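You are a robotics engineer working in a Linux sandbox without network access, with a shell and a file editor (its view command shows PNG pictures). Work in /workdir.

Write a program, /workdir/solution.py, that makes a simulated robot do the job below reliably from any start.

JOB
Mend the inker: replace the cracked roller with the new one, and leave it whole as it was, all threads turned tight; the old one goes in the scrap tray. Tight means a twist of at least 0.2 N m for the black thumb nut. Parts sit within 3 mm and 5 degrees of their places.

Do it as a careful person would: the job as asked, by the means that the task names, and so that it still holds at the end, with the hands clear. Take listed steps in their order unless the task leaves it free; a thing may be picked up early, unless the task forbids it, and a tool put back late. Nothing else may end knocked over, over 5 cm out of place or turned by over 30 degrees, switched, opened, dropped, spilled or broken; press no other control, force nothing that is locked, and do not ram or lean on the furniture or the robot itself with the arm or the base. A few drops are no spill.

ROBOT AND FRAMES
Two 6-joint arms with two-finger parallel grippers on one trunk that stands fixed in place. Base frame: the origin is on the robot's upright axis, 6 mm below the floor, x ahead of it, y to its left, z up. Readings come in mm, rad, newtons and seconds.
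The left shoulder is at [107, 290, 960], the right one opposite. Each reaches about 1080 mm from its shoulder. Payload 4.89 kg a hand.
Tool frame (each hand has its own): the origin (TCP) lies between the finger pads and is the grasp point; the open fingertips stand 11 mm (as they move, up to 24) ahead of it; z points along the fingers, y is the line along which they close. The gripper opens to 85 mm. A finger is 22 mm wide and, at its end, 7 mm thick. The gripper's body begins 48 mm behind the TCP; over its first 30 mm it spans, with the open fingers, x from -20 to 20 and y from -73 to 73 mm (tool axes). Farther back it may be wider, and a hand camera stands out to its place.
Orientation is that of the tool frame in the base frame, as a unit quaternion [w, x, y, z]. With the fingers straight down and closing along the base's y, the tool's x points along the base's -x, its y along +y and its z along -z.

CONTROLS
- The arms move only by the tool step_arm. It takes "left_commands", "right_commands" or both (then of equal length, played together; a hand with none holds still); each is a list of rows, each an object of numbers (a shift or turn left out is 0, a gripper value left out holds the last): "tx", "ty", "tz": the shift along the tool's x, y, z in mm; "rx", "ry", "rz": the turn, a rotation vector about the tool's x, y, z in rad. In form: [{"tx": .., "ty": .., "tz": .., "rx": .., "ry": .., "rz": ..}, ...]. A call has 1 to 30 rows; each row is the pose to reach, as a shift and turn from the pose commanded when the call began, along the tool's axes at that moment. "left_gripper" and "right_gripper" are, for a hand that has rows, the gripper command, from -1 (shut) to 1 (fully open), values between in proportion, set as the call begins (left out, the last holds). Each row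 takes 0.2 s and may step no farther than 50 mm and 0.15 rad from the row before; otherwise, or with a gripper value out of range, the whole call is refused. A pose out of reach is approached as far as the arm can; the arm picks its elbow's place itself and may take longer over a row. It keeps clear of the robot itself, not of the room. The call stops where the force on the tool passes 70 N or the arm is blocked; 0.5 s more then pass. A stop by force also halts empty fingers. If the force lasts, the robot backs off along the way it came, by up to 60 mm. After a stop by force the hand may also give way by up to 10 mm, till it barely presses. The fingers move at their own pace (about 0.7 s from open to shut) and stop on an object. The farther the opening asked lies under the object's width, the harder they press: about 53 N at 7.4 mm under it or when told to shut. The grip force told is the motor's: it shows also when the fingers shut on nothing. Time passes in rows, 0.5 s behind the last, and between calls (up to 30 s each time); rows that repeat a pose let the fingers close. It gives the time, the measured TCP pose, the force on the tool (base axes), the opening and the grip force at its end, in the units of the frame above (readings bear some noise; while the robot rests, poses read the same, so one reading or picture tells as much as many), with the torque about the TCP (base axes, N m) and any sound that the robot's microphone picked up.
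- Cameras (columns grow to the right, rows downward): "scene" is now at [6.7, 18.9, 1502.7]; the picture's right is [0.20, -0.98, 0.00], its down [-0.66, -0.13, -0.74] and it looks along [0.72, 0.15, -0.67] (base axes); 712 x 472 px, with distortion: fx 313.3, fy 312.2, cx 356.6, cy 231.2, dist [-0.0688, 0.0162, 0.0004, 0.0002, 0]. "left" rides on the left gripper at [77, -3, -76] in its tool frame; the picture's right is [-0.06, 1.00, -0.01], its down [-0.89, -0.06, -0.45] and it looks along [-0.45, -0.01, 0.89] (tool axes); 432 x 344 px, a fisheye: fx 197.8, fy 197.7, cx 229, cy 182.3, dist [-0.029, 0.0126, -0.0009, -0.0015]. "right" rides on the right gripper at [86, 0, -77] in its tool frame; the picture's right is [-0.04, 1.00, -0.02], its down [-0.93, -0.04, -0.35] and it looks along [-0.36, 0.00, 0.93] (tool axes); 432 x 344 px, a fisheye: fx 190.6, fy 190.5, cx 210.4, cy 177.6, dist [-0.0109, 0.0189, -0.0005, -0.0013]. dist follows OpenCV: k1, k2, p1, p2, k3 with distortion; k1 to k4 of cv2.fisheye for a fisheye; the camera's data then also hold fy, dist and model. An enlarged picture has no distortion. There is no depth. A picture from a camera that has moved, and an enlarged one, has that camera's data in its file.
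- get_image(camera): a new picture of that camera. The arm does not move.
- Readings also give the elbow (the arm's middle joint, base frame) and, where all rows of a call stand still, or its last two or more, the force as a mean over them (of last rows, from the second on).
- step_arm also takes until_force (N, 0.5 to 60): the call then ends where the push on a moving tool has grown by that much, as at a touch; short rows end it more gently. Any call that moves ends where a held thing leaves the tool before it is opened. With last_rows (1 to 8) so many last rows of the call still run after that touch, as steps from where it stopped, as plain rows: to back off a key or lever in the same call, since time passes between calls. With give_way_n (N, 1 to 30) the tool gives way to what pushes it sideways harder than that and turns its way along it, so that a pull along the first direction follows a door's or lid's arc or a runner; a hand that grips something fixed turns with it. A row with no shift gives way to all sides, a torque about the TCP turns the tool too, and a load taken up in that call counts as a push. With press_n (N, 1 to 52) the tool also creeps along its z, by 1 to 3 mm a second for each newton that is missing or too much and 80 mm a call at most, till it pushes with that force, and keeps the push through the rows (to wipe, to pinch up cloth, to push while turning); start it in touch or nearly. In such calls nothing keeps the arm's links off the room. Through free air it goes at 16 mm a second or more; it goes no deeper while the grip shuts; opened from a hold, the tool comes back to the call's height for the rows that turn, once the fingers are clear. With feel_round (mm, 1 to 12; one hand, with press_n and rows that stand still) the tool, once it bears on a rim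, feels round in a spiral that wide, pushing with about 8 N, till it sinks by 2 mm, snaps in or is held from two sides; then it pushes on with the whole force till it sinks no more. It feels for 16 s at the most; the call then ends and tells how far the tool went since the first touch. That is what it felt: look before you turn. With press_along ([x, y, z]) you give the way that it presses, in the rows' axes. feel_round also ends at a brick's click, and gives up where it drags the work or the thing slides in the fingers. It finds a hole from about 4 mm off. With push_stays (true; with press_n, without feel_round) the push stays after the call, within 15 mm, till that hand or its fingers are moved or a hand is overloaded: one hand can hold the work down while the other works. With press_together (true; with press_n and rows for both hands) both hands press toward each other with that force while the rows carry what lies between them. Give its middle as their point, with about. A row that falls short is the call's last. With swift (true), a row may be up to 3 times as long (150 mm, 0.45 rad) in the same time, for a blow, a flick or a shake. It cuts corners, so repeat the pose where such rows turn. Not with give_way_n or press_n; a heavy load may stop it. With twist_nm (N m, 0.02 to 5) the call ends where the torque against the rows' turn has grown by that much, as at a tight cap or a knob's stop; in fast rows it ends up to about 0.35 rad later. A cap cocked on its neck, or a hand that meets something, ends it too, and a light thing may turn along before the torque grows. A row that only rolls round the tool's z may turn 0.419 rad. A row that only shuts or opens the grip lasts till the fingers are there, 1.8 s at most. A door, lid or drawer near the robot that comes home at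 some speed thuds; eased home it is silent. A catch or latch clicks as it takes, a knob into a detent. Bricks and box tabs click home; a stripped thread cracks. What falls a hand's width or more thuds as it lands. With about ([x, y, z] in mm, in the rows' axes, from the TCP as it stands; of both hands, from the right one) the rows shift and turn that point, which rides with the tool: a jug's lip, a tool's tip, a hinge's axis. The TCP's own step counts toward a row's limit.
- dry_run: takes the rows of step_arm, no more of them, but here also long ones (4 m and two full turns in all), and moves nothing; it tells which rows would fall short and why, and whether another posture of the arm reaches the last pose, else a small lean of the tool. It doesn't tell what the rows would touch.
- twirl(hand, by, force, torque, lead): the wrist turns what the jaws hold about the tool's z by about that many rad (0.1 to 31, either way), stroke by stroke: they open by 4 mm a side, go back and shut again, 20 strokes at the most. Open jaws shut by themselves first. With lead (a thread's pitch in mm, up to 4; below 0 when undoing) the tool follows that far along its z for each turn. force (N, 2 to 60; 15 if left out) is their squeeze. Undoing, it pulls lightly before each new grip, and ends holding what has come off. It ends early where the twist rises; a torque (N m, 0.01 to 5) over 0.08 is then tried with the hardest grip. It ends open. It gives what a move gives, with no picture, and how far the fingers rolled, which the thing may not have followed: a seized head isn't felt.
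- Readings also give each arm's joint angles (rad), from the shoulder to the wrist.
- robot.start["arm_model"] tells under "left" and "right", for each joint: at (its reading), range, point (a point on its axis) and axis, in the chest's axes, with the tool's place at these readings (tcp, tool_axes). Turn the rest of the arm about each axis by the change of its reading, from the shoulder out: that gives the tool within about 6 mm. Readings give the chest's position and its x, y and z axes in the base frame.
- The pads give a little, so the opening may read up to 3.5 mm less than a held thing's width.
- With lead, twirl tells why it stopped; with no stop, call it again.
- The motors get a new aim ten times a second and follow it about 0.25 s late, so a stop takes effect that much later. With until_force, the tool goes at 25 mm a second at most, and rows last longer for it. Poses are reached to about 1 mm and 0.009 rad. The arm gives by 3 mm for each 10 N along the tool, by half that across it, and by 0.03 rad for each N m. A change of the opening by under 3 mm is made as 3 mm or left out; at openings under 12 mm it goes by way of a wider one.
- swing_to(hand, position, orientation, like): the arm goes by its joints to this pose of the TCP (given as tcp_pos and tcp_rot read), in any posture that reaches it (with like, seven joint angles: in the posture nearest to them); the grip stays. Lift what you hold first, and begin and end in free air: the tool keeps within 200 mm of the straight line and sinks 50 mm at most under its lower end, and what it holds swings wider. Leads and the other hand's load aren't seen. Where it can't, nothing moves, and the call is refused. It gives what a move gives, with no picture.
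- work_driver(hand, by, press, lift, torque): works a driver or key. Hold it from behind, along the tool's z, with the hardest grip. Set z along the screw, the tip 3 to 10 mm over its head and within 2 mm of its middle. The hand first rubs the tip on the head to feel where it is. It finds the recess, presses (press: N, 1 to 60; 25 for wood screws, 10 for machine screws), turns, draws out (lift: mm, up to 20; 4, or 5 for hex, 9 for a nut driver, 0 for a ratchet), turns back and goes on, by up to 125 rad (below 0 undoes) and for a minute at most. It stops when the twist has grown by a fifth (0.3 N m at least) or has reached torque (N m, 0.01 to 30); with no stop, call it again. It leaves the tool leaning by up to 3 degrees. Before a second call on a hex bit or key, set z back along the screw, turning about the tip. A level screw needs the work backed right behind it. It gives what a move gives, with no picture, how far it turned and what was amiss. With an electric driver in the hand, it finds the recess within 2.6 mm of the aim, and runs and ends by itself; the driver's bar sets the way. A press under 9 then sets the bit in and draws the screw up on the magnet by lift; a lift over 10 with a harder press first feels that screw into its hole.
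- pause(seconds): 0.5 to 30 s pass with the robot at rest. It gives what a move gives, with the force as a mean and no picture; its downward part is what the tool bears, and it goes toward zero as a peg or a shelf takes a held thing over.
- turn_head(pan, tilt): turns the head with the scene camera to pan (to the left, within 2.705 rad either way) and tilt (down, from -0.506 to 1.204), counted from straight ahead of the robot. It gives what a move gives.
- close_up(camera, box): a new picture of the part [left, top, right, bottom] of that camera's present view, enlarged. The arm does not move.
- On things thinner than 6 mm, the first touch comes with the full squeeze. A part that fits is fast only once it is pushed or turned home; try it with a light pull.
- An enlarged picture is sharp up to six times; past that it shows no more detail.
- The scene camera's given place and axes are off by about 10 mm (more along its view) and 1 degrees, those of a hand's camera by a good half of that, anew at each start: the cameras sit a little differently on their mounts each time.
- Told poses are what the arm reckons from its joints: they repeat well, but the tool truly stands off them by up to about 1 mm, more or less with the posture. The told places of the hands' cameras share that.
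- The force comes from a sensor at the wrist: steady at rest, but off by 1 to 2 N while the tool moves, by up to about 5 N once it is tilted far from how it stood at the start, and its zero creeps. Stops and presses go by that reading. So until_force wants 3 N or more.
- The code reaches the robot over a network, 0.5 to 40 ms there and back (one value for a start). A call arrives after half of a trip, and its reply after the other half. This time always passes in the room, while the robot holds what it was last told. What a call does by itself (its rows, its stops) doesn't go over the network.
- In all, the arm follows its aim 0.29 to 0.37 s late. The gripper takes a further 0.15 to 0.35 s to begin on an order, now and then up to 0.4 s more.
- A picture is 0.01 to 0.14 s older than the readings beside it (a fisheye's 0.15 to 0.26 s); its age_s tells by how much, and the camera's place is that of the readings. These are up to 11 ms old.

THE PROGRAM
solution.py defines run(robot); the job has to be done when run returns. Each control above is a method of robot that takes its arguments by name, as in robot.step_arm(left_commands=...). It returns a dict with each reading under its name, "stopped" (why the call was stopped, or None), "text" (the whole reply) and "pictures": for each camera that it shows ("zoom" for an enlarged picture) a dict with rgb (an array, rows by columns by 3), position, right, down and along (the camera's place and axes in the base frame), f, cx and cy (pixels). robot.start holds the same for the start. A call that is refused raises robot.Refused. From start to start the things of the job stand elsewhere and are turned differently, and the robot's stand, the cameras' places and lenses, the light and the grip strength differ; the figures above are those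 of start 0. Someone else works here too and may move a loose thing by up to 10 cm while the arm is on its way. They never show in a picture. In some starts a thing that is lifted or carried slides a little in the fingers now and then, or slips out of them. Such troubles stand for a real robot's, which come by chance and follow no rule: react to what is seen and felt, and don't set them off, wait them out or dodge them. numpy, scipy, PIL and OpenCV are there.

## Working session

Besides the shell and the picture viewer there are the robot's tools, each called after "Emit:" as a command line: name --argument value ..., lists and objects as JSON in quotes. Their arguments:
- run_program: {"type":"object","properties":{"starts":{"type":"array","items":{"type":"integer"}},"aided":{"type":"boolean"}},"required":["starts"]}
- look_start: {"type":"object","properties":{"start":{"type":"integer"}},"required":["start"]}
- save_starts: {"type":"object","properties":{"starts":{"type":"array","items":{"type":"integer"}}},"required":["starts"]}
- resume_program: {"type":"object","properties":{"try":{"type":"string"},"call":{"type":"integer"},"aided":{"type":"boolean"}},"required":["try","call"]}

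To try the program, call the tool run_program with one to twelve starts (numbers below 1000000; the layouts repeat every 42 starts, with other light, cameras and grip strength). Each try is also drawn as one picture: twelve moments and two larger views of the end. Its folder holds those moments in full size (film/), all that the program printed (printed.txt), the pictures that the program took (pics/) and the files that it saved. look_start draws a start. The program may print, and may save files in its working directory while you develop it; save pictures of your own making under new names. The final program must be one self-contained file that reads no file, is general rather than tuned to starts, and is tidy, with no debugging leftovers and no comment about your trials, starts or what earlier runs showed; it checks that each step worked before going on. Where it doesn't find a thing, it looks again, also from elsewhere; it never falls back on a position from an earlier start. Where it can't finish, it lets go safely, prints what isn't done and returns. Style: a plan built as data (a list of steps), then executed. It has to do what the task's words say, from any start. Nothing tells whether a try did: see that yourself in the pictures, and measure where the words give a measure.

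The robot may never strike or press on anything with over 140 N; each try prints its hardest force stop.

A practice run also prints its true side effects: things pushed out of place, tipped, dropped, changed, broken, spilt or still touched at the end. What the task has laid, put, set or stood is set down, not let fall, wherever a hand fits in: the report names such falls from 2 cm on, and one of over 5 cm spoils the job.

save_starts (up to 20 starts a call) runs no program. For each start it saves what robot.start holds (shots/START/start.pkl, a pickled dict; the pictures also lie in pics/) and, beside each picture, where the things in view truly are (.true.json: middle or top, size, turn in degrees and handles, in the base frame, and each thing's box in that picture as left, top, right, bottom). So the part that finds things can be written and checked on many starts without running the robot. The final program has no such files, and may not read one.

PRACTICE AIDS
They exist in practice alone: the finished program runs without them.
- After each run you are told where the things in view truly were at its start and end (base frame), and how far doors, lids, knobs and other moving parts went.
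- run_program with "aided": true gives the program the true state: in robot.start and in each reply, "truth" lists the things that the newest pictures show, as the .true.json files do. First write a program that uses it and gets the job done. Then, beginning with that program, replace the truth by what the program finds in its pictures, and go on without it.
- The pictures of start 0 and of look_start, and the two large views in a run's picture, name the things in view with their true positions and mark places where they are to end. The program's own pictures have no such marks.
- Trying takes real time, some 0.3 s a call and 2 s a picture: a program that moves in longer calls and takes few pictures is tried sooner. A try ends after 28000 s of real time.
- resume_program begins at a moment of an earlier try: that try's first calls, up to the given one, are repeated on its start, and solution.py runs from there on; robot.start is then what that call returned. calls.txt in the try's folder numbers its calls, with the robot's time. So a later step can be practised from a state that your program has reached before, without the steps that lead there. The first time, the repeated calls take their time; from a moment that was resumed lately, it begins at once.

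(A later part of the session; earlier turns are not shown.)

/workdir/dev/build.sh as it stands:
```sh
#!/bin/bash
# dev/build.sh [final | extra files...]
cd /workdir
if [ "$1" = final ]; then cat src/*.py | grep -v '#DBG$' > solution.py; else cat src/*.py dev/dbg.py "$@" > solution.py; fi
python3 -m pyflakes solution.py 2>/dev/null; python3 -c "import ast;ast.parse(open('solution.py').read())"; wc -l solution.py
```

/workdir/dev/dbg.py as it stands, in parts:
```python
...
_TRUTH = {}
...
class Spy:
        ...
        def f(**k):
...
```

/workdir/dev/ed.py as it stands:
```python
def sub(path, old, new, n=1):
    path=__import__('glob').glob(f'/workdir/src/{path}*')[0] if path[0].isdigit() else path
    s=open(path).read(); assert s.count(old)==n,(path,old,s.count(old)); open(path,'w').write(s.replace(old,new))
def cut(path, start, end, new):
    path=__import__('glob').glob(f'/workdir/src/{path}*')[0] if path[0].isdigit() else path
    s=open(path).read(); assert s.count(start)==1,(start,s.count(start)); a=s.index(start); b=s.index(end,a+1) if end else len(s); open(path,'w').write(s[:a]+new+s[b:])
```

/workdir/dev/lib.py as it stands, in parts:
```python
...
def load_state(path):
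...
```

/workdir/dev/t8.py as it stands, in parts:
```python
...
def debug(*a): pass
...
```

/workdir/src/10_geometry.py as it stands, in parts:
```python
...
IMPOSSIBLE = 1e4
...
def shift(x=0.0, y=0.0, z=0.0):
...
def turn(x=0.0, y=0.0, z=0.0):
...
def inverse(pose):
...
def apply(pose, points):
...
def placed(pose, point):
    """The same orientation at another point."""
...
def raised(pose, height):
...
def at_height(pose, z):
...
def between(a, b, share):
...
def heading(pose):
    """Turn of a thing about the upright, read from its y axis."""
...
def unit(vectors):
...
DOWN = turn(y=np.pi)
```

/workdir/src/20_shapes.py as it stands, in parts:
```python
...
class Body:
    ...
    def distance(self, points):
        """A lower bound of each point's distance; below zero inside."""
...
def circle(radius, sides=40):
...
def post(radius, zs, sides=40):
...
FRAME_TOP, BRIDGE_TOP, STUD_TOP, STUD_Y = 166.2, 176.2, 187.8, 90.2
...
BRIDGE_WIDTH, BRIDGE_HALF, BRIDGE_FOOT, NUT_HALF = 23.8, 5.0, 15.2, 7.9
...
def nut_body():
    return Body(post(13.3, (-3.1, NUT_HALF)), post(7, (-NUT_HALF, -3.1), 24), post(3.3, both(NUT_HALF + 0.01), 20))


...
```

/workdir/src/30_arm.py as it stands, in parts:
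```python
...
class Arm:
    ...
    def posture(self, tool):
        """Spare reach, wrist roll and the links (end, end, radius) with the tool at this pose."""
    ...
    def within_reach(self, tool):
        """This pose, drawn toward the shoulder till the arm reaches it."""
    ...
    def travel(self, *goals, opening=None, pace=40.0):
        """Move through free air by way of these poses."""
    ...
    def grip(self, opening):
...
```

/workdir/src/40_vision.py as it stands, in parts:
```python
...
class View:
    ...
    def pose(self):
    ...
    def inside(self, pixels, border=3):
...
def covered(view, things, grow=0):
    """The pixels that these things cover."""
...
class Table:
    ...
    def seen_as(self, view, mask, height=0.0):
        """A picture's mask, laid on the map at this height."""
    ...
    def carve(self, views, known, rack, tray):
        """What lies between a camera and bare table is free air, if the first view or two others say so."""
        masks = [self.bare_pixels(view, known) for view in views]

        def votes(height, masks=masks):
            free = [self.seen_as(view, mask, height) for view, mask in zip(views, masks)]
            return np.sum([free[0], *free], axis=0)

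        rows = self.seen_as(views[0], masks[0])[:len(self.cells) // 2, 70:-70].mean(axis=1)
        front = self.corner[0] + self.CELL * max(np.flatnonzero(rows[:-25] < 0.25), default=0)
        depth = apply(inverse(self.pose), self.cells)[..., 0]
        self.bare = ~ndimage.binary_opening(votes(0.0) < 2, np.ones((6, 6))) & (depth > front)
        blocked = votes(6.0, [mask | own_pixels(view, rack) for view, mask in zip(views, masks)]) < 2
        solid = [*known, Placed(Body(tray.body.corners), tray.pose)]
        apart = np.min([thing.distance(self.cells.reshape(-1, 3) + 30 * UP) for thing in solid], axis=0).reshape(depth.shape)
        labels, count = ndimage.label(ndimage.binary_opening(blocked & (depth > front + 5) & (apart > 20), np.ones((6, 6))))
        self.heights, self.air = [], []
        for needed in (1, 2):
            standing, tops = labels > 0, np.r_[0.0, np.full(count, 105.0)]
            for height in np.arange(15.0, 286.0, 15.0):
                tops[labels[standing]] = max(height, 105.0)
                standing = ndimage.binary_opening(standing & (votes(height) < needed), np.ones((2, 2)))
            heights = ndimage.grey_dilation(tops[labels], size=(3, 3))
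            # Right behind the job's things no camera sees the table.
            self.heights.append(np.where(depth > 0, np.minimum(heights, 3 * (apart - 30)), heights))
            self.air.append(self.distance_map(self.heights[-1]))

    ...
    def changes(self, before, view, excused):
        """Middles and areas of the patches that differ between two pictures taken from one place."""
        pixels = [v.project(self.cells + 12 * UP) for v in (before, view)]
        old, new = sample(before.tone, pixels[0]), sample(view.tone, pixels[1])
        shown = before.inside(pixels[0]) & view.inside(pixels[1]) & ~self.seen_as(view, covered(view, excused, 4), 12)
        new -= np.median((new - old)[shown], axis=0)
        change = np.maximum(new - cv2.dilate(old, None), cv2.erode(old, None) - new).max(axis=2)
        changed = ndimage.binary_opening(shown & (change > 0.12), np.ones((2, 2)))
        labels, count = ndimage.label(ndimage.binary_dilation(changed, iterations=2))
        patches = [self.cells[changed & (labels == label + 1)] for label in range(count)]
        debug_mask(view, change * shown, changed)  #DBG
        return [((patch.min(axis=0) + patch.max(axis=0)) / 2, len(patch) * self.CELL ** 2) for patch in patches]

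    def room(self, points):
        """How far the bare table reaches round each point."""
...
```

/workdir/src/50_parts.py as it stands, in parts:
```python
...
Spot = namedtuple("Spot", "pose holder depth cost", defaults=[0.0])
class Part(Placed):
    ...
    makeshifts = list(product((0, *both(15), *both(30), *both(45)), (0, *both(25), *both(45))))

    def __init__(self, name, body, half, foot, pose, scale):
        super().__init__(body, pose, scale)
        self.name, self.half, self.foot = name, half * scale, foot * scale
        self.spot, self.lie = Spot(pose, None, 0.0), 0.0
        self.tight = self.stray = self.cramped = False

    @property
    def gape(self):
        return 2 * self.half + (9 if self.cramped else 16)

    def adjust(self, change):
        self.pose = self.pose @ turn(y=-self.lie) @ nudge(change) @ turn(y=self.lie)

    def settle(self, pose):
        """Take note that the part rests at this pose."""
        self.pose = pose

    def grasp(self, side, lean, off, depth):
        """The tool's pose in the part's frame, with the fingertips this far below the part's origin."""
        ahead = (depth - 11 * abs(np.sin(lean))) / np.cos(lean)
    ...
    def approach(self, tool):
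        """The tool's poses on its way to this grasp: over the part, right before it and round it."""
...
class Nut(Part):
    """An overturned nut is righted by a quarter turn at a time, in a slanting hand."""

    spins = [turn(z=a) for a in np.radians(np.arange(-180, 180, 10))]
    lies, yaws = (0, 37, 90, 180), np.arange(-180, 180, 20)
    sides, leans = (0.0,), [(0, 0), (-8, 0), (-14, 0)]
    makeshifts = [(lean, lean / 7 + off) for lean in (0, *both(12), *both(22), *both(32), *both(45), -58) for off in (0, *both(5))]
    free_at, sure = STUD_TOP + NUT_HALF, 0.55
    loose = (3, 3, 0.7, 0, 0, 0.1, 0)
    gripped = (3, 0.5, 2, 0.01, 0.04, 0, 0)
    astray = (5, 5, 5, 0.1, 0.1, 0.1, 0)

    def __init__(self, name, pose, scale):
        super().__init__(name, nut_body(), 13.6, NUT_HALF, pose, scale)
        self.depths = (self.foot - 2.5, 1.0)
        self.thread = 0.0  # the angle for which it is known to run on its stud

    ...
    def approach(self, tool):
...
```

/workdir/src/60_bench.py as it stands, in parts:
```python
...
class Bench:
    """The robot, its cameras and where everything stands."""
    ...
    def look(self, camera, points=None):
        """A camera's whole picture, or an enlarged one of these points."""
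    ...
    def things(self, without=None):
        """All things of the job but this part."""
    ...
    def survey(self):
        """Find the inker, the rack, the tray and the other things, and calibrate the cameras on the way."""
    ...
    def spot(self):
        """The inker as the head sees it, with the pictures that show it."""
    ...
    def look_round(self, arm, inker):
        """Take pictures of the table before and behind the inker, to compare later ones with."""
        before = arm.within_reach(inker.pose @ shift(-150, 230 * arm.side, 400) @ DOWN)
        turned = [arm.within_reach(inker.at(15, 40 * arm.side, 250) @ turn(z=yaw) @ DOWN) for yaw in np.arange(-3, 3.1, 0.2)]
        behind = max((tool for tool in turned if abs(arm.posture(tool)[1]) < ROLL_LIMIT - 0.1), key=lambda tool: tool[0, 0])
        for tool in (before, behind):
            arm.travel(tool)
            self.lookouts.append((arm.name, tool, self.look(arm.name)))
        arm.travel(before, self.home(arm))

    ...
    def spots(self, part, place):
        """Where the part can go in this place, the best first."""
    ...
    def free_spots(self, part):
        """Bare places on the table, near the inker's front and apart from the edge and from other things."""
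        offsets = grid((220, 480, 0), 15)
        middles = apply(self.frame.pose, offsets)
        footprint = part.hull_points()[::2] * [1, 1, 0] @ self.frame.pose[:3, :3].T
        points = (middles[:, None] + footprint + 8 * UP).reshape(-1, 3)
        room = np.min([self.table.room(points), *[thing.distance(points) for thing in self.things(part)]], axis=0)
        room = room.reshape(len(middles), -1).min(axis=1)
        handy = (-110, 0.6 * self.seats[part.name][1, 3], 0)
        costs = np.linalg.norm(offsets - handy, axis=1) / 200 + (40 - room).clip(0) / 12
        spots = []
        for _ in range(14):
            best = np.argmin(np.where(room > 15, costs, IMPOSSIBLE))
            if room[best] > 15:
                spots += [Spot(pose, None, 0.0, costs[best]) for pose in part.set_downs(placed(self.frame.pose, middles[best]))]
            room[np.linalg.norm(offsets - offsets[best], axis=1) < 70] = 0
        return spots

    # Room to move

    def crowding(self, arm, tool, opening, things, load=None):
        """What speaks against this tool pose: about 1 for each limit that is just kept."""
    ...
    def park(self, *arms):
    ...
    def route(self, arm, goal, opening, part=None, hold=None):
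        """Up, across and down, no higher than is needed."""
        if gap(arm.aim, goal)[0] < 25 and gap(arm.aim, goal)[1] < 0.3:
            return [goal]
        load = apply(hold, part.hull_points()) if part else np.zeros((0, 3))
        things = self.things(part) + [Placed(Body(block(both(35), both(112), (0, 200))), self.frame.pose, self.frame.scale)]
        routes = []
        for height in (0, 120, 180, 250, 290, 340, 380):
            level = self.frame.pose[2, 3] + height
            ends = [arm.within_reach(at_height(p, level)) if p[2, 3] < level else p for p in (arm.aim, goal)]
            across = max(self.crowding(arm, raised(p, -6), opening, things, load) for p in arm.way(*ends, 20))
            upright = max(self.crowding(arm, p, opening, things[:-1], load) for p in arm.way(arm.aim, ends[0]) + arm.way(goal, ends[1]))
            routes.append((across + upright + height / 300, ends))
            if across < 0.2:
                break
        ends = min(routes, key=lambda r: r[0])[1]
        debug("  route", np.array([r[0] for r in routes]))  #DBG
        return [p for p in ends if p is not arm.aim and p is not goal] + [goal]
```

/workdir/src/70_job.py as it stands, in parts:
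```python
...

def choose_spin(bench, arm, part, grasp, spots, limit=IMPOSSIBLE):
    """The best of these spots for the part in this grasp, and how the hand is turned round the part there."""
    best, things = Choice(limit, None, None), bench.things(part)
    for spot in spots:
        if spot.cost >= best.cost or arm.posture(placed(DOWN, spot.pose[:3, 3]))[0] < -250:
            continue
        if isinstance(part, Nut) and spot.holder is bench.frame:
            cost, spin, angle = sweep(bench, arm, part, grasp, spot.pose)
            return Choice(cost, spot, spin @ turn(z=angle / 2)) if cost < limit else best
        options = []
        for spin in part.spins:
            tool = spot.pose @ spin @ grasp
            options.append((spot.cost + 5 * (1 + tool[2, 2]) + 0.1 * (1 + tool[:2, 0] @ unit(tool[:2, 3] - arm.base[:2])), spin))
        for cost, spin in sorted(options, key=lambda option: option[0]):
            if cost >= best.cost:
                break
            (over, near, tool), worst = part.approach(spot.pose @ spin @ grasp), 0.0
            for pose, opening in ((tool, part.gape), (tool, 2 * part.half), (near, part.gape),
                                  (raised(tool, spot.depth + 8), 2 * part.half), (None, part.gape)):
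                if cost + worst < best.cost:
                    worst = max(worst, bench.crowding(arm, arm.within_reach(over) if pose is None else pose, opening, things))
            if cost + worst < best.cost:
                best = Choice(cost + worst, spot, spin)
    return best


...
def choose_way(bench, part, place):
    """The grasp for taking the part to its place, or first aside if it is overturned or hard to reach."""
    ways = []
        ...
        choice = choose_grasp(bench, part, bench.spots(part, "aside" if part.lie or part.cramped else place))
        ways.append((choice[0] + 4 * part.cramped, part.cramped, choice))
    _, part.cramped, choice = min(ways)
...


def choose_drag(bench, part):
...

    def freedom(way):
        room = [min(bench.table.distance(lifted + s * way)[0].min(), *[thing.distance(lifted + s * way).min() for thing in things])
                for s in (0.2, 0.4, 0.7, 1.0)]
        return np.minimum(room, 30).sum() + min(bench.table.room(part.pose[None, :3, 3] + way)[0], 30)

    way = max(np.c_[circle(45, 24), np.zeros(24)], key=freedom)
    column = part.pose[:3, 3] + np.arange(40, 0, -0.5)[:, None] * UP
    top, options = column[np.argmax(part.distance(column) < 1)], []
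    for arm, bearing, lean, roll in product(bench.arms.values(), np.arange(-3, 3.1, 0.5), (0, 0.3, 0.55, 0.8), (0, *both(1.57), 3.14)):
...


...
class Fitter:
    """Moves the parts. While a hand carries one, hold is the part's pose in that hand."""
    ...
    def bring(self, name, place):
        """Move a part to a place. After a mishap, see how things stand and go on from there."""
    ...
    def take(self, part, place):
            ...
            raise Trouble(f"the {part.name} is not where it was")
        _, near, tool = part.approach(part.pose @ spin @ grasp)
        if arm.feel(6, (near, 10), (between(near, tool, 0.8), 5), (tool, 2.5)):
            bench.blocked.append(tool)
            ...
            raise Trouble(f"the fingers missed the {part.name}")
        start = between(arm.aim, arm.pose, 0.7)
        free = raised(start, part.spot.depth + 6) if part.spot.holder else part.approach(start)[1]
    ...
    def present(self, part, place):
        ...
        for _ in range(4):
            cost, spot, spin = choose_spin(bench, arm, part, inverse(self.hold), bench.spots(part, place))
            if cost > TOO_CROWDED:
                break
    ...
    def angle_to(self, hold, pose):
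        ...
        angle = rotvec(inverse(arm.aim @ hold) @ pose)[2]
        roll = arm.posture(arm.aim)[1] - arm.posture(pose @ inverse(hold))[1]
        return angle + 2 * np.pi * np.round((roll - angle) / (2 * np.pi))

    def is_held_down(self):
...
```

```bash
cd /workdir && python3 - <<'E'
import sys; sys.path.insert(0,'dev')
from ed import *
sub('20','post(7, (-NUT_HALF, -3.1), 24), post(3.3,','post(7.6, (-NUT_HALF, -3.1), 24), post(3.3,')
sub('50','''    free_at, sure = STUD_TOP + NUT_HALF, 0.55
''','''    free_at = STUD_TOP + NUT_HALF
''')
sub('50','''    @property
    def next_lie(self):''','''    @property
    def sure(self):
        return 0.46 if self.lie else 0.55  # black on black, the hub shows faint edges

    @property
    def next_lie(self):''')
sub('70','choice[0] + 4 * part.cramped,','choice[0] + (10 if part.lie else 4) * part.cramped,')
sub('70','''        _, near, tool = part.approach(part.pose @ spin @ grasp)
''','''        sag = 0.7 * (arm.pose - arm.aim)[:3, 3]
        _, near, tool = part.approach(shift(*-sag) @ part.pose @ spin @ grasp)
''')
sub('70','start = between(arm.aim, arm.pose, 0.7)','start = between(arm.aim, shift(*-sag) @ arm.pose, 0.7)')
sub('60','''            room[np.linalg.norm(offsets - offsets[best], axis=1) < 70] = 0
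        return spots
''','''            room[np.linalg.norm(offsets - offsets[best], axis=1) < 70] = 0
        # Where the fingers reach below the part, they come to rest before it does.
        return spots + [Spot(raised(spot.pose, 6), None, 0.0, spot.cost + 8) for spot in spots]
''')
cut('70','    def freedom(way):','    column = ','''    def freedom(way):
        passage = np.vstack([lifted + share * way for share in np.linspace(0.2, 1, 6)])
        free = min(bench.table.distance(passage)[0].min(), *[thing.distance(passage).min() for thing in things], 3)
        apart = min(bench.table.distance(lifted + way)[0].min(), bench.frame.distance(lifted + way).min(), 70)
        return 20 * free + apart + 2 * min(bench.table.room(part.pose[None, :3, 3] + way)[0], 40) - 0.2 * np.linalg.norm(way)

    way = max((np.r_[xy, 0] for length in (35, 60, 100) for xy in circle(length, 24)), key=freedom)
''')
sub('60','inker.at(15, 40 * arm.side, 250) @ turn(z=yaw) @ DOWN) for yaw in np.arange(-3, 3.1, 0.2)]','inker.pose @ shift(15, 40 * arm.side, 275) @ turn(z=a) @ DOWN) for a in np.arange(-3, 3.1, 0.2)]')
sub('40','''        self.bare = ~ndimage.binary_opening(votes(0.0) < 2, np.ones((6, 6))) & (depth > front)
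''','''        self.top = (depth > front) & (self.seen_as(views[0], masks[0]).mean(axis=0) > 0.02)
        self.bare = ~ndimage.binary_opening(votes(0.0) < 2, np.ones((6, 6))) & self.top
''')
sub('40','''        shown = before.inside(pixels[0]) & view.inside(pixels[1]) & ~self.seen_as(view, covered(view, excused, 4), 12)
''','''        shown = self.top & before.inside(pixels[0]) & view.inside(pixels[1]) & ~self.seen_as(view, covered(view, excused, 4), 12)
''')
E
python3 dev/t7.py | grep '=>'
cat > dev/x_exp.py <<'E'

import random as _random
def run(robot):
    robot = Spy(robot)
    rng = _random.Random(int(robot.start['pictures']['scene']['rgb'].sum()))
    b = Bench(robot); f = Fitter(b)
    def drop(name, place, x, y, z, tag):
        part = b.parts[name]
        f.take(part, place); arm = f.arm
        target = b.frame.at(x, y, z)[:3, 3]
        goal = shift(*(target - (arm.aim @ f.hold)[:3, 3])) @ arm.aim
        arm.travel(arm.within_reach(at_height(arm.aim, max(goal[2, 3], arm.aim[2, 3]))), arm.within_reach(goal))
        at = (inverse(b.frame.pose) @ arm.pose @ f.hold)[:3, 3] / b.frame.scale
        arm.grip(arm.opening + 12); f.arm = f.hold = None
        del b.parts[name]
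        arm.travel(arm.within_reach(raised(arm.aim, 40))); b.park(arm); b.look('scene')
        key = {'cream roller': 'cream rider roller', 'bridge': 'aluminium bridge', 'left nut': 'black thumb nut', 'right nut': 'black thumb nut'}.get(name, name)
        seen = [(apply(inverse(b.frame.pose), t['centre']).round().astype(int).tolist(), round(t['yaw'] + 90 - np.degrees(heading(b.frame.pose))), t.get('tilt')) for t in _TRUTH['now'] if t['name'] == key]
        debug('EXP', tag, name, at.round(), '->', seen)
    try:
        b.survey()
        drop('left nut', 'aside', 0, rng.uniform(93, 142), 205, 'side')
        drop('right nut', 'aside', 0, -rng.uniform(93, 142), 205, 'side')
        f.bring('bridge', 'aside')
        for name, place, s in (('cream roller', 'aside', -1), ('copper roller', 'aside', -1), ('cracked roller', 'tray', 1), ('new roller', 'inker', -1)):
            d = rng.uniform(10, 190); diag = rng.random() < 0.45
            drop(name, place, -0.42 * d * diag, s * d, 222, 'diag' if diag else 'side')
    except Trouble as t:
        print(t)
E
dev/build.sh dev/x_exp.py
```

```text
=> 018_start7 8 0.56 [682.27  58.36 753.85] [-0. -0. -1.] (683, 58, 'down')
=> 018_start7 15 0.62 [682.18  59.94 758.69] [1.   0.02 0.  ] (683, 59, '+x')
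=> 019_start15 19 0.66 [690.04  85.03 748.23] [0. 0. 1.] [690.0, 85.0, 748.0]
=> 019_start4 55 0.68 [796.04  55.52 762.36] [0. 0. 1.] [797.0, 56.0, 763.0]
=> 019_start6 22 0.72 [666.5  -58.39 737.8 ] [0. 0. 1.] [665.0, -58.0, 739.0]
1979 solution.py
```

Emit:
run_program --starts '[31,32,33,35,36,37,39,40,41,42,43,44]' --aided true

```text
start 31: the program ran to its end; ended at 465 s after 224 calls; force stops 0; side effects: iu copper on the floor; iu new on the floor; iu worn was dropped, not set down; picture: runs/021_start31/film.png
truly, at the start (base frame, mm): cream rider roller middle [856.0, 158.0, 897.0], turned -84.0 degrees; copper roller middle [855.0, 158.0, 864.0], turned -84.0 degrees; new roller middle [872.0, -142.0, 784.0], turned -84.0 degrees; aluminium bridge middle [856.0, 158.0, 917.0], turned -84.0 degrees; black thumb nut middle [847.0, 249.0, 935.0], turned -84.0 degrees; black thumb nut middle [865.0, 67.0, 935.0], turned -84.0 degrees; cracked roller middle [855.0, 158.0, 824.0], turned -84.0 degrees; scrap tray inside top [860.0, 485.0, 752.0], turned -67.0 degrees
truly, at the end (base frame, mm): cream rider roller middle [750.0, -51.0, 762.0], turned 7.0 degrees; copper roller middle [341.0, 143.0, 26.0], turned 170.0 degrees; new roller middle [467.0, 32.0, 30.0], turned 27.0 degrees; aluminium bridge middle [764.0, 183.0, 760.0], turned -82.0 degrees; black thumb nut middle [899.0, 338.0, 755.0], turned 138.0 degrees; black thumb nut middle [711.0, -135.0, 764.0], turned -113.0 degrees; cracked roller middle [1007.0, 121.0, 770.0], turned 111.0 degrees; scrap tray inside top [860.0, 485.0, 752.0], turned -67.0 degrees

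start 32: the program ran to its end; ended at 418 s after 204 calls; force stops 0; side effects: iu rider on the floor; iu copper on the floor; iu bridge on the floor; iu worn was dropped, not set down; iu nut0 was dropped, not set down; picture: runs/021_start32/film.png
truly, at the start (base frame, mm): cream rider roller middle [800.0, 29.0, 882.0], turned -89.0 degrees; copper roller middle [800.0, 29.0, 849.0], turned -89.0 degrees; new roller middle [791.0, -271.0, 769.0], turned -89.0 degrees; aluminium bridge middle [800.0, 29.0, 902.0], turned -89.0 degrees; black thumb nut middle [799.0, 121.0, 920.0], turned -89.0 degrees; black thumb nut middle [801.0, -62.0, 920.0], turned -89.0 degrees; cracked roller middle [800.0, 29.0, 809.0], turned -89.0 degrees; scrap tray inside top [850.0, 329.0, 737.0], turned -97.0 degrees
truly, at the end (base frame, mm):

start 33: the program ran to its end; ended at 395 s after 194 calls; force stops 0; side effects: iu bridge on the floor; iu worn was dropped, not set down; picture: runs/021_start33/film.png
truly, at the start (base frame, mm): cream rider roller middle [799.0, 86.0, 877.0], turned -85.0 degrees; copper roller middle [799.0, 86.0, 846.0], turned -85.0 degrees; new roller middle [819.0, -214.0, 767.0], turned -85.0 degrees; aluminium bridge middle [799.0, 86.0, 897.0], turned -85.0 degrees; black thumb nut middle [791.0, 175.0, 914.0], turned -85.0 degrees; black thumb nut middle [808.0, -4.0, 914.0], turned -85.0 degrees; cracked roller middle [799.0, 86.0, 806.0], turned -85.0 degrees; scrap tray inside top [819.0, 368.0, 736.0], turned -87.0 degrees; spray bottle middle [607.0, 318.0, 866.0], turned 75.0 degrees
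truly, at the end (base frame, mm): cream rider roller middle [700.0, -211.0, 754.0], turned -162.0 degrees; copper roller middle [703.0, -119.0, 749.0], turned 4.0 degrees; new roller middle [620.0, -122.0, 780.0], turned -49.0 degrees; aluminium bridge middle [806.0, -72.0, 2.0], turned 64.0 degrees; black thumb nut middle [784.0, 245.0, 739.0], turned -72.0 degrees; black thumb nut middle [818.0, -114.0, 746.0], turned 5.0 degrees; cracked roller middle [957.0, 356.0, 754.0], turned 68.0 degrees; scrap tray inside top [819.0, 368.0, 736.0], turned -87.0 degrees

start 35: the program ran to its end; ended at 521 s after 233 calls; force stops 0; side effects: iu new on the floor; iu worn was dropped, not set down; picture: runs/021_start35/film.png
truly, at the start (base frame, mm): cream rider roller middle [848.0, -60.0, 896.0], turned -90.0 degrees; copper roller middle [848.0, -60.0, 861.0], turned -90.0 degrees; new roller middle [843.0, -360.0, 777.0], turned -90.0 degrees; aluminium bridge middle [848.0, -60.0, 916.0], turned -90.0 degrees; black thumb nut middle [848.0, 37.0, 935.0], turned -90.0 degrees; black thumb nut middle [849.0, -157.0, 935.0], turned -90.0 degrees; cracked roller middle [848.0, -60.0, 818.0], turned -90.0 degrees; scrap tray inside top [878.0, 214.0, 742.0], turned -93.0 degrees
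truly, at the end (base frame, mm): cream rider roller middle [908.0, -349.0, 774.0], turned 77.0 degrees; copper roller middle [978.0, -189.0, 758.0], turned -26.0 degrees; new roller middle [360.0, -114.0, 22.0], turned 112.0 degrees; aluminium bridge middle [711.0, 29.0, 749.0], turned -90.0 degrees; black thumb nut middle [825.0, 92.0, 746.0], turned -173.0 degrees; black thumb nut middle [850.0, -212.0, 746.0], turned 155.0 degrees; cracked roller middle [1003.0, 12.0, 762.0], turned -115.0 degrees; scrap tray inside top [878.0, 225.0, 742.0], turned -95.0 degrees
Mishap: the right arm stopped in row 15 (right hand): the held thing left the tool; the commanded pose is now the measured one.

start 36: the program ran to its end; ended at 731 s after 359 calls; force stops 0; side effects: iu new on the floor; iu worn was dropped, not set down; picture: runs/021_start36/film.png
truly, at the start (base frame, mm): cream rider roller middle [829.0, -83.0, 881.0], turned -103.0 degrees; copper roller middle [829.0, -83.0, 849.0], turned -103.0 degrees; new roller middle [754.0, -373.0, 773.0], turned -103.0 degrees; aluminium bridge middle [829.0, -83.0, 899.0], turned -103.0 degrees; black thumb nut middle [848.0, 3.0, 916.0], turned -103.0 degrees; black thumb nut middle [810.0, -168.0, 916.0], turned -103.0 degrees; cracked roller middle [829.0, -83.0, 811.0], turned -103.0 degrees; scrap tray inside top [927.0, 189.0, 742.0], turned -97.0 degrees; spray bottle middle [562.0, -533.0, 873.0], turned -105.0 degrees; tall can with yellow ink middle [692.0, 32.0, 814.0], turned -77.0 degrees
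truly, at the end (base frame, mm): cream rider roller middle [873.0, -282.0, 752.0], turned -28.0 degrees; copper roller middle [726.0, -242.0, 756.0], turned 168.0 degrees; new roller middle [205.0, 184.0, 49.0], turned -132.0 degrees; aluminium bridge middle [792.0, 234.0, 748.0], turned -102.0 degrees; black thumb nut middle [723.0, 151.0, 745.0], turned -75.0 degrees; black thumb nut middle [832.0, -292.0, 745.0], turned -44.0 degrees; cracked roller middle [772.0, 54.0, 760.0], turned -100.0 degrees; scrap tray inside top [927.0, 189.0, 742.0], turned -97.0 degrees; spray bottle middle [562.0, -533.0, 873.0], turned -105.0 degrees

start 37: the program ran to its end; ended at 446 s after 214 calls; force stops 0; side effects: iu new on the floor; iu worn was dropped, not set down; picture: runs/021_start37/film.png
truly, at the start (base frame, mm): cream rider roller middle [838.0, -236.0, 893.0], turned -102.0 degrees; copper roller middle [838.0, -236.0, 861.0], turned -102.0 degrees; new roller middle [764.0, -527.0, 784.0], turned -102.0 degrees; aluminium bridge middle [838.0, -236.0, 912.0], turned -102.0 degrees; black thumb nut middle [856.0, -150.0, 929.0], turned -102.0 degrees; black thumb nut middle [821.0, -322.0, 929.0], turned -102.0 degrees; cracked roller middle [838.0, -236.0, 822.0], turned -102.0 degrees; scrap tray inside top [947.0, 33.0, 753.0], turned -104.0 degrees
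truly, at the end (base frame, mm): cream rider roller middle [696.0, -502.0, 782.0], turned -100.0 degrees; copper roller middle [597.0, -380.0, 767.0], turned -20.0 degrees; new roller middle [-74.0, -552.0, 31.0], turned 33.0 degrees; aluminium bridge middle [722.0, -207.0, 759.0], turned -103.0 degrees; black thumb nut middle [870.0, -82.0, 757.0], turned -164.0 degrees; black thumb nut middle [817.0, -347.0, 768.0], turned 150.0 degrees; cracked roller middle [935.0, -411.0, 771.0], turned 93.0 degrees; scrap tray inside top [947.0, 34.0, 753.0], turned -104.0 degrees

start 39: the program ran to its end; ended at 424 s after 204 calls; force stops 0; side effects: iu worn was dropped, not set down; iu copper was dropped, not set down; picture: runs/021_start39/film.png
truly, at the start (base frame, mm): cream rider roller middle [798.0, 7.0, 885.0], turned -81.0 degrees; copper roller middle [798.0, 7.0, 854.0], turned -81.0 degrees; new roller middle [830.0, -292.0, 778.0], turned -81.0 degrees; aluminium bridge middle [798.0, 7.0, 904.0], turned -81.0 degrees; black thumb nut middle [784.0, 93.0, 921.0], turned -81.0 degrees; black thumb nut middle [812.0, -80.0, 921.0], turned -81.0 degrees; cracked roller middle [798.0, 7.0, 815.0], turned -81.0 degrees; scrap tray inside top [787.0, 290.0, 747.0], turned -82.0 degrees
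truly, at the end (base frame, mm): cream rider roller middle [617.0, -237.0, 756.0], turned 68.0 degrees; copper roller middle [694.0, -43.0, 760.0], turned -82.0 degrees; new roller middle [834.0, -257.0, 788.0], turned 116.0 degrees; aluminium bridge middle [660.0, -16.0, 753.0], turned -82.0 degrees; black thumb nut middle [778.0, 140.0, 750.0], turned -110.0 degrees; black thumb nut middle [997.0, -46.0, 753.0], turned -72.0 degrees; cracked roller middle [1003.0, -2.0, 764.0], turned -152.0 degrees; scrap tray inside top [787.0, 290.0, 747.0], turned -82.0 degrees

start 40: the program ran to its end; ended at 348 s after 170 calls; force stops 0; side effects: the hand isn't clear of iu rider; picture: runs/021_start40/film.png
truly, at the start (base frame, mm): cream rider roller middle [809.0, -91.0, 873.0], turned -93.0 degrees; copper roller middle [809.0, -91.0, 844.0], turned -93.0 degrees; new roller middle [780.0, -390.0, 771.0], turned -93.0 degrees; aluminium bridge middle [809.0, -91.0, 891.0], turned -93.0 degrees; black thumb nut middle [813.0, -8.0, 908.0], turned -93.0 degrees; black thumb nut middle [804.0, -175.0, 908.0], turned -93.0 degrees; cracked roller middle [809.0, -91.0, 807.0], turned -93.0 degrees; scrap tray inside top [836.0, 200.0, 741.0], turned -99.0 degrees
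truly, at the end (base frame, mm): cream rider roller middle [808.0, -99.0, 886.0], turned -92.0 degrees; copper roller middle [809.0, -91.0, 843.0], turned -93.0 degrees; new roller middle [780.0, -390.0, 771.0], turned -93.0 degrees; aluminium bridge middle [690.0, -86.0, 747.0], turned -93.0 degrees; black thumb nut middle [815.0, 16.0, 755.0], turned -101.0 degrees; black thumb nut middle [733.0, -256.0, 744.0], turned -25.0 degrees; cracked roller middle [809.0, -91.0, 806.0], turned -93.0 degrees; scrap tray inside top [836.0, 200.0, 741.0], turned -99.0 degrees; vacuum flask middle [1040.0, -82.0, 870.0], turned -64.0 degrees; leather ink dabber middle [1031.0, 59.0, 787.0], turned -156.0 degrees; scrap tray middle [836.0, 200.0, 758.0], turned -99.0 degrees
the copper roller is not where it was

start 41: the program ran to its end; ended at 416 s after 202 calls; force stops 0; side effects: iu nut1 on the floor; iu worn was dropped, not set down; picture: runs/021_start41/film.png
truly, at the start (base frame, mm): cream rider roller middle [819.0, 0.0, 887.0], turned -94.0 degrees; copper roller middle [819.0, 0.0, 857.0], turned -94.0 degrees; new roller middle [789.0, -298.0, 782.0], turned -94.0 degrees; aluminium bridge middle [819.0, 0.0, 905.0], turned -94.0 degrees; black thumb nut middle [824.0, 85.0, 922.0], turned -94.0 degrees; black thumb nut middle [813.0, -85.0, 922.0], turned -94.0 degrees; cracked roller middle [819.0, 0.0, 819.0], turned -94.0 degrees; scrap tray inside top [860.0, 318.0, 752.0], turned -99.0 degrees; vacuum flask middle [643.0, 327.0, 881.0], turned -6.0 degrees
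truly, at the end (base frame, mm): cream rider roller middle [610.0, -95.0, 762.0], turned 2.0 degrees; copper roller middle [917.0, -30.0, 772.0], turned -159.0 degrees; new roller middle [845.0, -299.0, 784.0], turned 57.0 degrees; aluminium bridge middle [707.0, 7.0, 758.0], turned -98.0 degrees; black thumb nut middle [825.0, 116.0, 767.0], turned -173.0 degrees; black thumb nut middle [961.0, 843.0, 22.0], turned -93.0 degrees; cracked roller middle [157.0, 165.0, 67.0], turned -162.0 degrees; scrap tray inside top [860.0, 318.0, 752.0], turned -99.0 degrees; vacuum flask middle [643.0, 327.0, 881.0], turned -6.0 degrees

start 42: the program ran to its end; ended at 412 s after 203 calls; force stops 0; side effects: iu worn was dropped, not set down; iu nut1 was dropped, not set down; picture: runs/021_start42/film.png
truly, at the start (base frame, mm): cream rider roller middle [771.0, 194.0, 885.0], turned -78.0 degrees; copper roller middle [771.0, 194.0, 855.0], turned -78.0 degrees; new roller middle [819.0, -101.0, 780.0], turned -79.0 degrees; aluminium bridge middle [771.0, 194.0, 903.0], turned -78.0 degrees; black thumb nut middle [753.0, 277.0, 920.0], turned -78.0 degrees; black thumb nut middle [788.0, 111.0, 920.0], turned -78.0 degrees; cracked roller middle [771.0, 194.0, 817.0], turned -78.0 degrees; scrap tray inside top [738.0, 490.0, 750.0], turned -60.0 degrees
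truly, at the end (base frame, mm): cream rider roller middle [939.0, -80.0, 760.0], turned 102.0 degrees; copper roller middle [694.0, 33.0, 763.0], turned -87.0 degrees; new roller middle [852.0, 227.0, 774.0], turned 156.0 degrees; aluminium bridge middle [650.0, 170.0, 756.0], turned -82.0 degrees; black thumb nut middle [681.0, 333.0, 753.0], turned 94.0 degrees; black thumb nut middle [802.0, 46.0, 753.0], turned -100.0 degrees; cracked roller middle [862.0, 292.0, 767.0], turned -43.0 degrees; scrap tray inside top [738.0, 490.0, 750.0], turned -60.0 degrees

start 43: the program ran to its end; ended at 418 s after 203 calls; force stops 0; side effects: iu worn on the floor; iu worn was dropped, not set down; picture: runs/021_start43/film.png
truly, at the start (base frame, mm): cream rider roller middle [813.0, -71.0, 875.0], turned -89.0 degrees; copper roller middle [813.0, -71.0, 844.0], turned -89.0 degrees; new roller middle [806.0, -371.0, 769.0], turned -89.0 degrees; aluminium bridge middle [813.0, -71.0, 894.0], turned -89.0 degrees; black thumb nut middle [812.0, 16.0, 911.0], turned -89.0 degrees; black thumb nut middle [815.0, -157.0, 911.0], turned -89.0 degrees; cracked roller middle [813.0, -71.0, 806.0], turned -89.0 degrees; scrap tray inside top [835.0, 228.0, 738.0], turned -108.0 degrees
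truly, at the end (base frame, mm): cream rider roller middle [1016.0, -147.0, 748.0], turned -94.0 degrees; copper roller middle [981.0, -204.0, 751.0], turned 92.0 degrees; new roller middle [900.0, -161.0, 755.0], turned -111.0 degrees; aluminium bridge middle [694.0, -72.0, 744.0], turned -89.0 degrees; black thumb nut middle [873.0, 170.0, 741.0], turned -116.0 degrees; black thumb nut middle [676.0, -245.0, 741.0], turned -41.0 degrees; cracked roller middle [802.0, -153.0, 15.0], turned 156.0 degrees; scrap tray inside top [833.0, 269.0, 738.0], turned -114.0 degrees

start 44: the program ran to its end; ended at 435 s after 207 calls; force stops 0; side effects: iu worn is still touched; iu nut1 was dropped, not set down; picture: runs/021_start44/film.png
truly, at the start (base frame, mm): cream rider roller middle [810.0, -36.0, 896.0], turned -96.0 degrees; copper roller middle [810.0, -36.0, 862.0], turned -96.0 degrees; new roller middle [765.0, -333.0, 779.0], turned -96.0 degrees; aluminium bridge middle [810.0, -36.0, 916.0], turned -96.0 degrees; black thumb nut middle [821.0, 58.0, 935.0], turned -96.0 degrees; black thumb nut middle [800.0, -131.0, 935.0], turned -96.0 degrees; cracked roller middle [810.0, -36.0, 820.0], turned -96.0 degrees; scrap tray inside top [899.0, 244.0, 745.0], turned -106.0 degrees
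truly, at the end (base frame, mm): cream rider roller middle [644.0, -214.0, 756.0], turned -6.0 degrees; copper roller middle [713.0, -164.0, 760.0], turned -56.0 degrees; new roller middle [765.0, -333.0, 779.0], turned -96.0 degrees; aluminium bridge middle [664.0, -19.0, 752.0], turned -120.0 degrees; black thumb nut middle [751.0, 147.0, 756.0], turned -20.0 degrees; black thumb nut middle [796.0, -205.0, 749.0], turned -145.0 degrees; cracked roller middle [809.0, -36.0, 820.0], turned -96.0 degrees; scrap tray inside top [905.0, 272.0, 745.0], turned -111.0 degrees; scrap tray middle [905.0, 272.0, 763.0], turned -111.0 degrees; spray powder carton middle [1142.0, 23.0, 841.0], turned 34.0 degrees; leaflet middle [1041.0, -379.0, 879.0], turned -102.0 degrees
the cracked roller did not come up
```

```bash
cd /workdir && grep -H '^EXP' runs/021_*/log.txt | sed -e 's/runs.021_start//' -e 's/.log.txt:EXP//' -e 's/  */ /g' | sort -k2,2 -k4,4 -k3,3
```

```text
32 diag copper roller [ -9. -23. 222.] -> []
33 diag copper roller [ -74. -174. 221.] -> [([-118, -193, 18], 86, 87)]
37 diag copper roller [ -58. -139. 222.] -> [([-207, -190, 18], 82, 128)]
39 diag copper roller [-24. -52. 223.] -> [([-110, -33, 17], -1, 152)]
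42 diag copper roller [-29. -69. 221.] -> [([-109, -142, 17], -9, 96)]
44 diag copper roller [ -57. -133. 222.] -> [([-133, -140, 35], 15, 91)]
36 diag cracked roller [-28. 67. 222.] -> [([-85, 121, 25], 3, 44)]
41 diag cracked roller [-46. 105. 223.] -> [([-671, 122, -681], -68, 6)]
43 diag cracked roller [-67. 162. 222.] -> [([-12, -83, -718], 245, 163)]
31 diag cream roller [ -53. -126. 222.] -> [([-117, -186, 16], 78, 54)]
32 diag cream roller [ -47. -113. 223.] -> [([-543, -271, -726], 136, 102)]
37 diag cream roller [ -73. -174. 222.] -> [([-86, -289, 33], 2, 73)]
39 diag cream roller [ -59. -137. 223.] -> [([-216, -212, 13], 149, 68)]
41 diag cream roller [ -54. -129. 222.] -> [([-203, -109, 14], 96, 174)]
44 diag cream roller [ -63. -149. 222.] -> [([-140, -195, 15], 90, 73)]
31 diag new roller [ -50. -118. 222.] -> [([-400, -88, -716], 112, 14)]
33 diag new roller [ -54. -129. 222.] -> [([-198, -190, 49], 36, 47)]
35 diag new roller [-31. -75. 222.] -> [([-489, -50, -715], 202, 79)]
36 diag new roller [-96. -80. 224.] -> [([-667, 125, -686], -29, 147)]
37 diag new roller [-35. -86. 221.] -> [([-829, -494, -718], 135, 110)]
31 side left nut [ -0. 115. 205.] -> [([59, 175, 9], 223, 0), ([0, -91, 189], 1, 0)]
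32 side left nut [ 0. 142. 205.] -> [([0, 145, 7], -11, 0), ([0, -91, 187], 0, 0)]
33 side left nut [ 0. 112. 205.] -> [([-1, 160, 8], 13, 0), ([0, -90, 183], 0, 0)]
35 side left nut [ 0. 119. 205.] -> [([-23, 152, 9], -83, 0), ([-1, -97, 198], 0, 0)]
36 side left nut [ -9. 93. 206.] -> [([-154, 205, 10], 28, 0), ([0, -87, 181], 0, 0)]
37 side left nut [ 0. 126. 205.] -> [([0, 157, 8], -62, 180), ([0, -88, 180], 0, 0)]
39 side left nut [ -0. 141. 205.] -> [([1, 135, 7], -29, 0), ([1, -88, 178], 0, 0)]
40 side left nut [ -0. 118. 205.] -> [([1, 108, 16], -8, 0), ([0, -83, 169], 0, 0)]
41 side left nut [ -1. 121. 205.] -> [([-2, 115, 19], -79, 0), ([-1, -86, 174], 0, 0)]
42 side left nut [ 0. 115. 205.] -> [([-59, 154, 7], 172, 0), ([0, -85, 174], 0, 0)]
43 side left nut [ -1. 100. 205.] -> [([63, 239, 8], -27, 180), ([1, -87, 178], 0, 0)]
44 side left nut [ -0. 95. 205.] -> [([-79, 176, 15], 76, 90), ([0, -95, 194], 0, 0)]
31 side right nut [ -13. -100. 205.] -> [([59, 175, 9], 223, 0), ([-173, -278, 18], -28, 180)]
32 side right nut [ -0. -128. 205.] -> [([0, 145, 7], -11, 0), ([-5, -191, 14], -90, 90)]
33 side right nut [ -0. -127. 206.] -> [([-1, 160, 8], 13, 0), ([0, -201, 15], 90, 90)]
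35 side right nut [ -0. -141. 205.] -> [([-23, 152, 9], -83, 0), ([0, -152, 9], 245, 0)]
36 side right nut [ -1. -129. 207.] -> [([-154, 205, 10], 28, 0), ([10, -199, 10], 193, 0)]
37 side right nut [ 0. -119. 205.] -> [([0, 157, 8], -62, 180), ([2, -113, 19], 252, 0)]
39 side right nut [ 0. -141. 205.] -> [([1, 135, 7], -29, 0), ([0, -137, 7], -29, 0)]
40 side right nut [ 0. -131. 205.] -> [([1, 108, 16], -8, 0), ([-66, -168, 5], 68, 180)]
41 side right nut [ -0. -97. 205.] -> [([-2, 115, 19], -79, 0), ([-150, -164, 14], 73, 90)]
42 side right nut [ 0. -99. 205.] -> [([-59, 154, 7], 172, 0), ([0, -152, 7], -22, 0)]
43 side right nut [ 0. -94. 205.] -> [([63, 239, 8], -27, 180), ([-139, -173, 8], 48, 0)]
44 side right nut [ -0. -109. 205.] -> [([-79, 176, 15], 76, 90), ([5, -169, 8], -49, 0)]
31 side copper roller [-37. -99. 222.] -> [([-515, 34, -720], 255, 22)]
35 side copper roller [ 0. -94. 222.] -> [([135, -60, 20], 47, 118)]
36 side copper roller [ -1. -169. 223.] -> [([-73, -152, 21], -76, 96)]
41 side copper roller [ 0. -53. 222.] -> [([100, -25, 24], -65, 45)]
43 side copper roller [ -0. -155. 221.] -> [([159, -141, 18], 197, 51)]
31 side cracked roller [ 0. 49. 222.] -> [([146, -51, 24], 196, 114)]
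32 side cracked roller [ 0. 61. 222.] -> []
33 side cracked roller [ 0. 59. 222.] -> [([182, 254, 23], 153, 51)]
35 side cracked roller [ -0. 28. 221.] -> [([155, 71, 25], -25, 46)]
37 side cracked roller [ 1. 16. 224.] -> [([130, -152, 22], 195, 177)]
39 side cracked roller [ 0. 26. 221.] -> [([203, -45, 21], -70, 65)]
42 side cracked roller [ -0. 111. 222.] -> [([101, 70, 21], 34, 115)]
33 side cream roller [ -16. -140. 222.] -> [([-127, -286, 23], -77, 178)]
35 side cream roller [ 0. -114. 222.] -> [([57, -289, 37], 167, 12)]
36 side cream roller [ -1. -179. 223.] -> [([52, -186, 17], 72, 168)]
40 side cream roller [ 0. -16. 222.] -> [([0, -7, 147], 1, 19)]
42 side cream roller [ -0. -114. 221.] -> [([107, -304, 14], 180, 17)]
43 side cream roller [ 0. -45. 223.] -> [([197, -81, 15], -8, 152)]
32 side new roller [ -0. -53. 222.] -> []
39 side new roller [ -2. -159. 223.] -> [([-5, -266, 45], 197, 164)]
41 side new roller [ -0. -121. 221.] -> [([45, -298, 36], 151, 126)]
42 side new roller [ 0. -49. 221.] -> [([86, 15, 28], 234, 67)]
43 side new roller [ 0. -168. 222.] -> [([86, -92, 22], -22, 130)]
```

```bash
cd /workdir && python3 - <<'E'
import sys; sys.path.insert(0,'dev')
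from ed import *
cut('60','            ends = [arm.within_reach(at_height(p, level))',None,'''            up, down = (arm.within_reach(at_height(p, level)) if p[2, 3] < level else p for p in (arm.aim, goal))
            stops = [up, *self.bypass(arm, up, part), *self.bypass(arm, down, part)[::-1], down]
            across = max(self.crowding(arm, raised(p, -6), opening, things, load) for leg in zip(stops, stops[1:]) for p in arm.way(*leg, 20))
            upright = max(self.crowding(arm, p, opening, things[:-1], load) for p in arm.way(arm.aim, up) + arm.way(goal, down))
            routes.append((across + upright + height / 300, stops))
            if across < 0.2:
                break
        stops = min(routes, key=lambda r: r[0])[1]
        debug("  route", np.array([r[0] for r in routes]))  #DBG
        return [p for p in stops if p is not arm.aim and p is not goal] + [goal]

    def bypass(self, arm, tool, part):
        """A nut over the inker goes round its end: from the sloping cheeks, it would bounce off the table if it fell."""
        x, y, _ = (np.linalg.inv(self.frame.matrix) @ tool)[:3, 3]
        if not isinstance(part, Nut) or abs(x) > 30 or abs(abs(y) - STUD_Y) > 20:
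            return []
        corners = [at_height(self.frame.at(ahead, np.sign(y) * 148), tool[2, 3]) for ahead in (x, -85)]
        return [arm.within_reach(placed(tool, corner[:3, 3])) for corner in corners]
''')
sub('70','def choose_spin(bench, arm, part, grasp, spots, limit=IMPOSSIBLE):','def choose_spin(bench, arm, part, grasp, spots, limit=IMPOSSIBLE, roll=0.0):')
sub('70','0.1 * (1 + tool[:2, 0] @ unit(tool[:2, 3] - arm.base[:2])), spin))','0.08 * abs(arm.posture(tool)[1] - roll), spin))')
sub('70','''            cost, spot, spin = choose_spin(bench, arm, part, inverse(self.hold), bench.spots(part, place))
''','''            roll = arm.posture(arm.aim)[1]
            cost, spot, spin = choose_spin(bench, arm, part, inverse(self.hold), bench.spots(part, place), roll=roll)
''')
E
python3 - <<'E'
exec(open('/workdir/dev/lib.py').read())
b=load_state('/workdir/runs/019_start4/s00.pkl')
for a in b.arms.values(): print(a.posture(shift(700,0,800)@DOWN)[1], a.posture(shift(700,300*a.side,800)@DOWN)[1])
E
cat dev/plan_test.py | head -60
```

```text
-0.4044363661257953 0.022392510380206065
0.4051681131349538 -0.021451140476989622
exec(open('/workdir/dev/lib.py').read())
import json,time
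def debug(*a): pass
def layout(n):
    st=pickle.load(open(f'/workdir/shots/{n}/start.pkl','rb'))
    T={}
    for c in ('scene','left','right'):
        j=json.load(open(f'/workdir/shots/{n}/pics/000_{c}.true.json'))
        for t in (j if isinstance(j,list) else j['things']): T[t['name']]=t
    class R: start=st
    b=Bench(R)
    br=T['aluminium bridge']; k=max(br['size'])/200
    yaw=np.radians((br['yaw']+180)%180-90)
    P=shift(*br['centre'][:2],T['cracked roller']['centre'][2]-74.2*k)@turn(z=yaw)
    b.furnish(Placed(None,P,k))
    nr=T['new roller']['centre']
    b.rack=Placed(rack_body(),placed(P,[nr[0],nr[1],P[2,3]])@shift(-38*k),k)
    r=Roller('new roller',22.,b.rack.at(38,0,RACK_SEAT_Z),k); b.parts[r.name]=r
    r.spot=min(b.rack_spots(r),key=lambda s:gap(s.pose,r.pose))
    t=T['scrap tray inside']
    b.tray=Placed(tray_body(115,230),shift(*t['top'][:2],P[2,3])@turn(z=np.radians((t['yaw']+180)%180-90)))
    tb=b.table=Table(P); d=apply(inverse(P),tb.cells); tb.bare=(d[...,0]>-250)&(abs(d[...,1])<600); tb.air=[np.full((85,141,46),300.)]*2
    return b
def clutter(b,x,y,r,h):
    tb=b.table; d=apply(inverse(tb.pose),tb.cells); m=np.hypot(d[...,0]-x,d[...,1]-y)<r+10
    leaf=(d[...,0]>150)&(d[...,1]<-80)&(d[...,1]>-450)
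    tb.bare&=~m&~leaf; tb.air=[tb.distance_map(np.maximum(m*min(H,285.),leaf*np.minimum(285,3*(d[...,0]-135)))) for H in(h+30,h+130)]
    def true(arm,tool,opening):
        L=arm.posture(tool)[2]; P=np.vstack([apply(tool,np.vstack(hand_points(opening))),np.linspace(L[:,:3],L[:,3:6],20).reshape(-1,3)])
        g=np.r_[np.zeros(len(P)-80),np.tile(L[:,6],20)]; q=apply(inverse(tb.pose),P); a=np.hypot(q[:,0]-x,q[:,1]-y)-r; c=q[:,2]-h
        return (np.where((a>0)&(c>0),np.hypot(a,c),np.maximum(a,c))-g).min()
    return true
def simulate(b,true=None):
    out=[];t0=time.time()
    for a in b.arms.values(): a.aim=a.pose=b.home(a)
    for name,place in [s[-2:] for s in PLAN if s[-1] in('aside','tray','inker')]:
        p=b.parts[name]; sp=b.spots(p,place)
        cost,arm,grasp,spin=choose_grasp(b,p,sp)
        if arm is None: out.append('NONE'); e=Choice(0,sp[0],None)
        else:
            e=choose_spin(b,arm,p,grasp,sp)
            tl=lambda s:np.degrees(rotvec(s)[1])
            x=f'{sweep(b,arm,p,grasp,b.spots(p,"inker")[0].pose)[2]:.1f}' if isinstance(p,Nut) else f'{tl(spin):.0f}>{tl(e.spin):.0f}'
            s=f'{arm.name[0]}{cost:.0f}'+(f'/{np.degrees(np.arcsin(grasp[2,0])):.0f}/{x}' if cost>1.5 else '')
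            if true:
                A=p.approach(p.pose@spin,grasp); B=p.approach(e.spot.pose@e.spin,grasp); arm.aim=b.home(arm)
                way=[arm.aim,*b.route(arm,arm.within_reach(A[0]),p.gape),*A[1:]]; arm.aim=arm.within_reach(raised(A[2],p.spot.depth+20))
                way+=[arm.aim,*b.route(arm,arm.within_reach(raised(B[2],e.spot.depth+18)),p.gape,p,inverse(grasp)),*B[:0:-1],arm.within_reach(B[0])]
                c=min(true(arm,q,p.gape) for leg in zip(way,way[1:]) for q in arm.way(*leg,20))
                if c<20: s+=f'[{c:.0f}!]'
            out.append(s)
        p.pose,p.spot=e.spot.pose,e.spot
    return ' '.join(out)+f' {time.time()-t0:.0f}s'
if __name__=='__main__':
  for a in sys.argv[1:]:
    n,*c=map(int,a.split(','))
    try: b=layout(n)
    except KeyError as e: print(n,'missing',e); continue
    print(a,simulate(b,clutter(b,*c) if c else None),flush=True)
```

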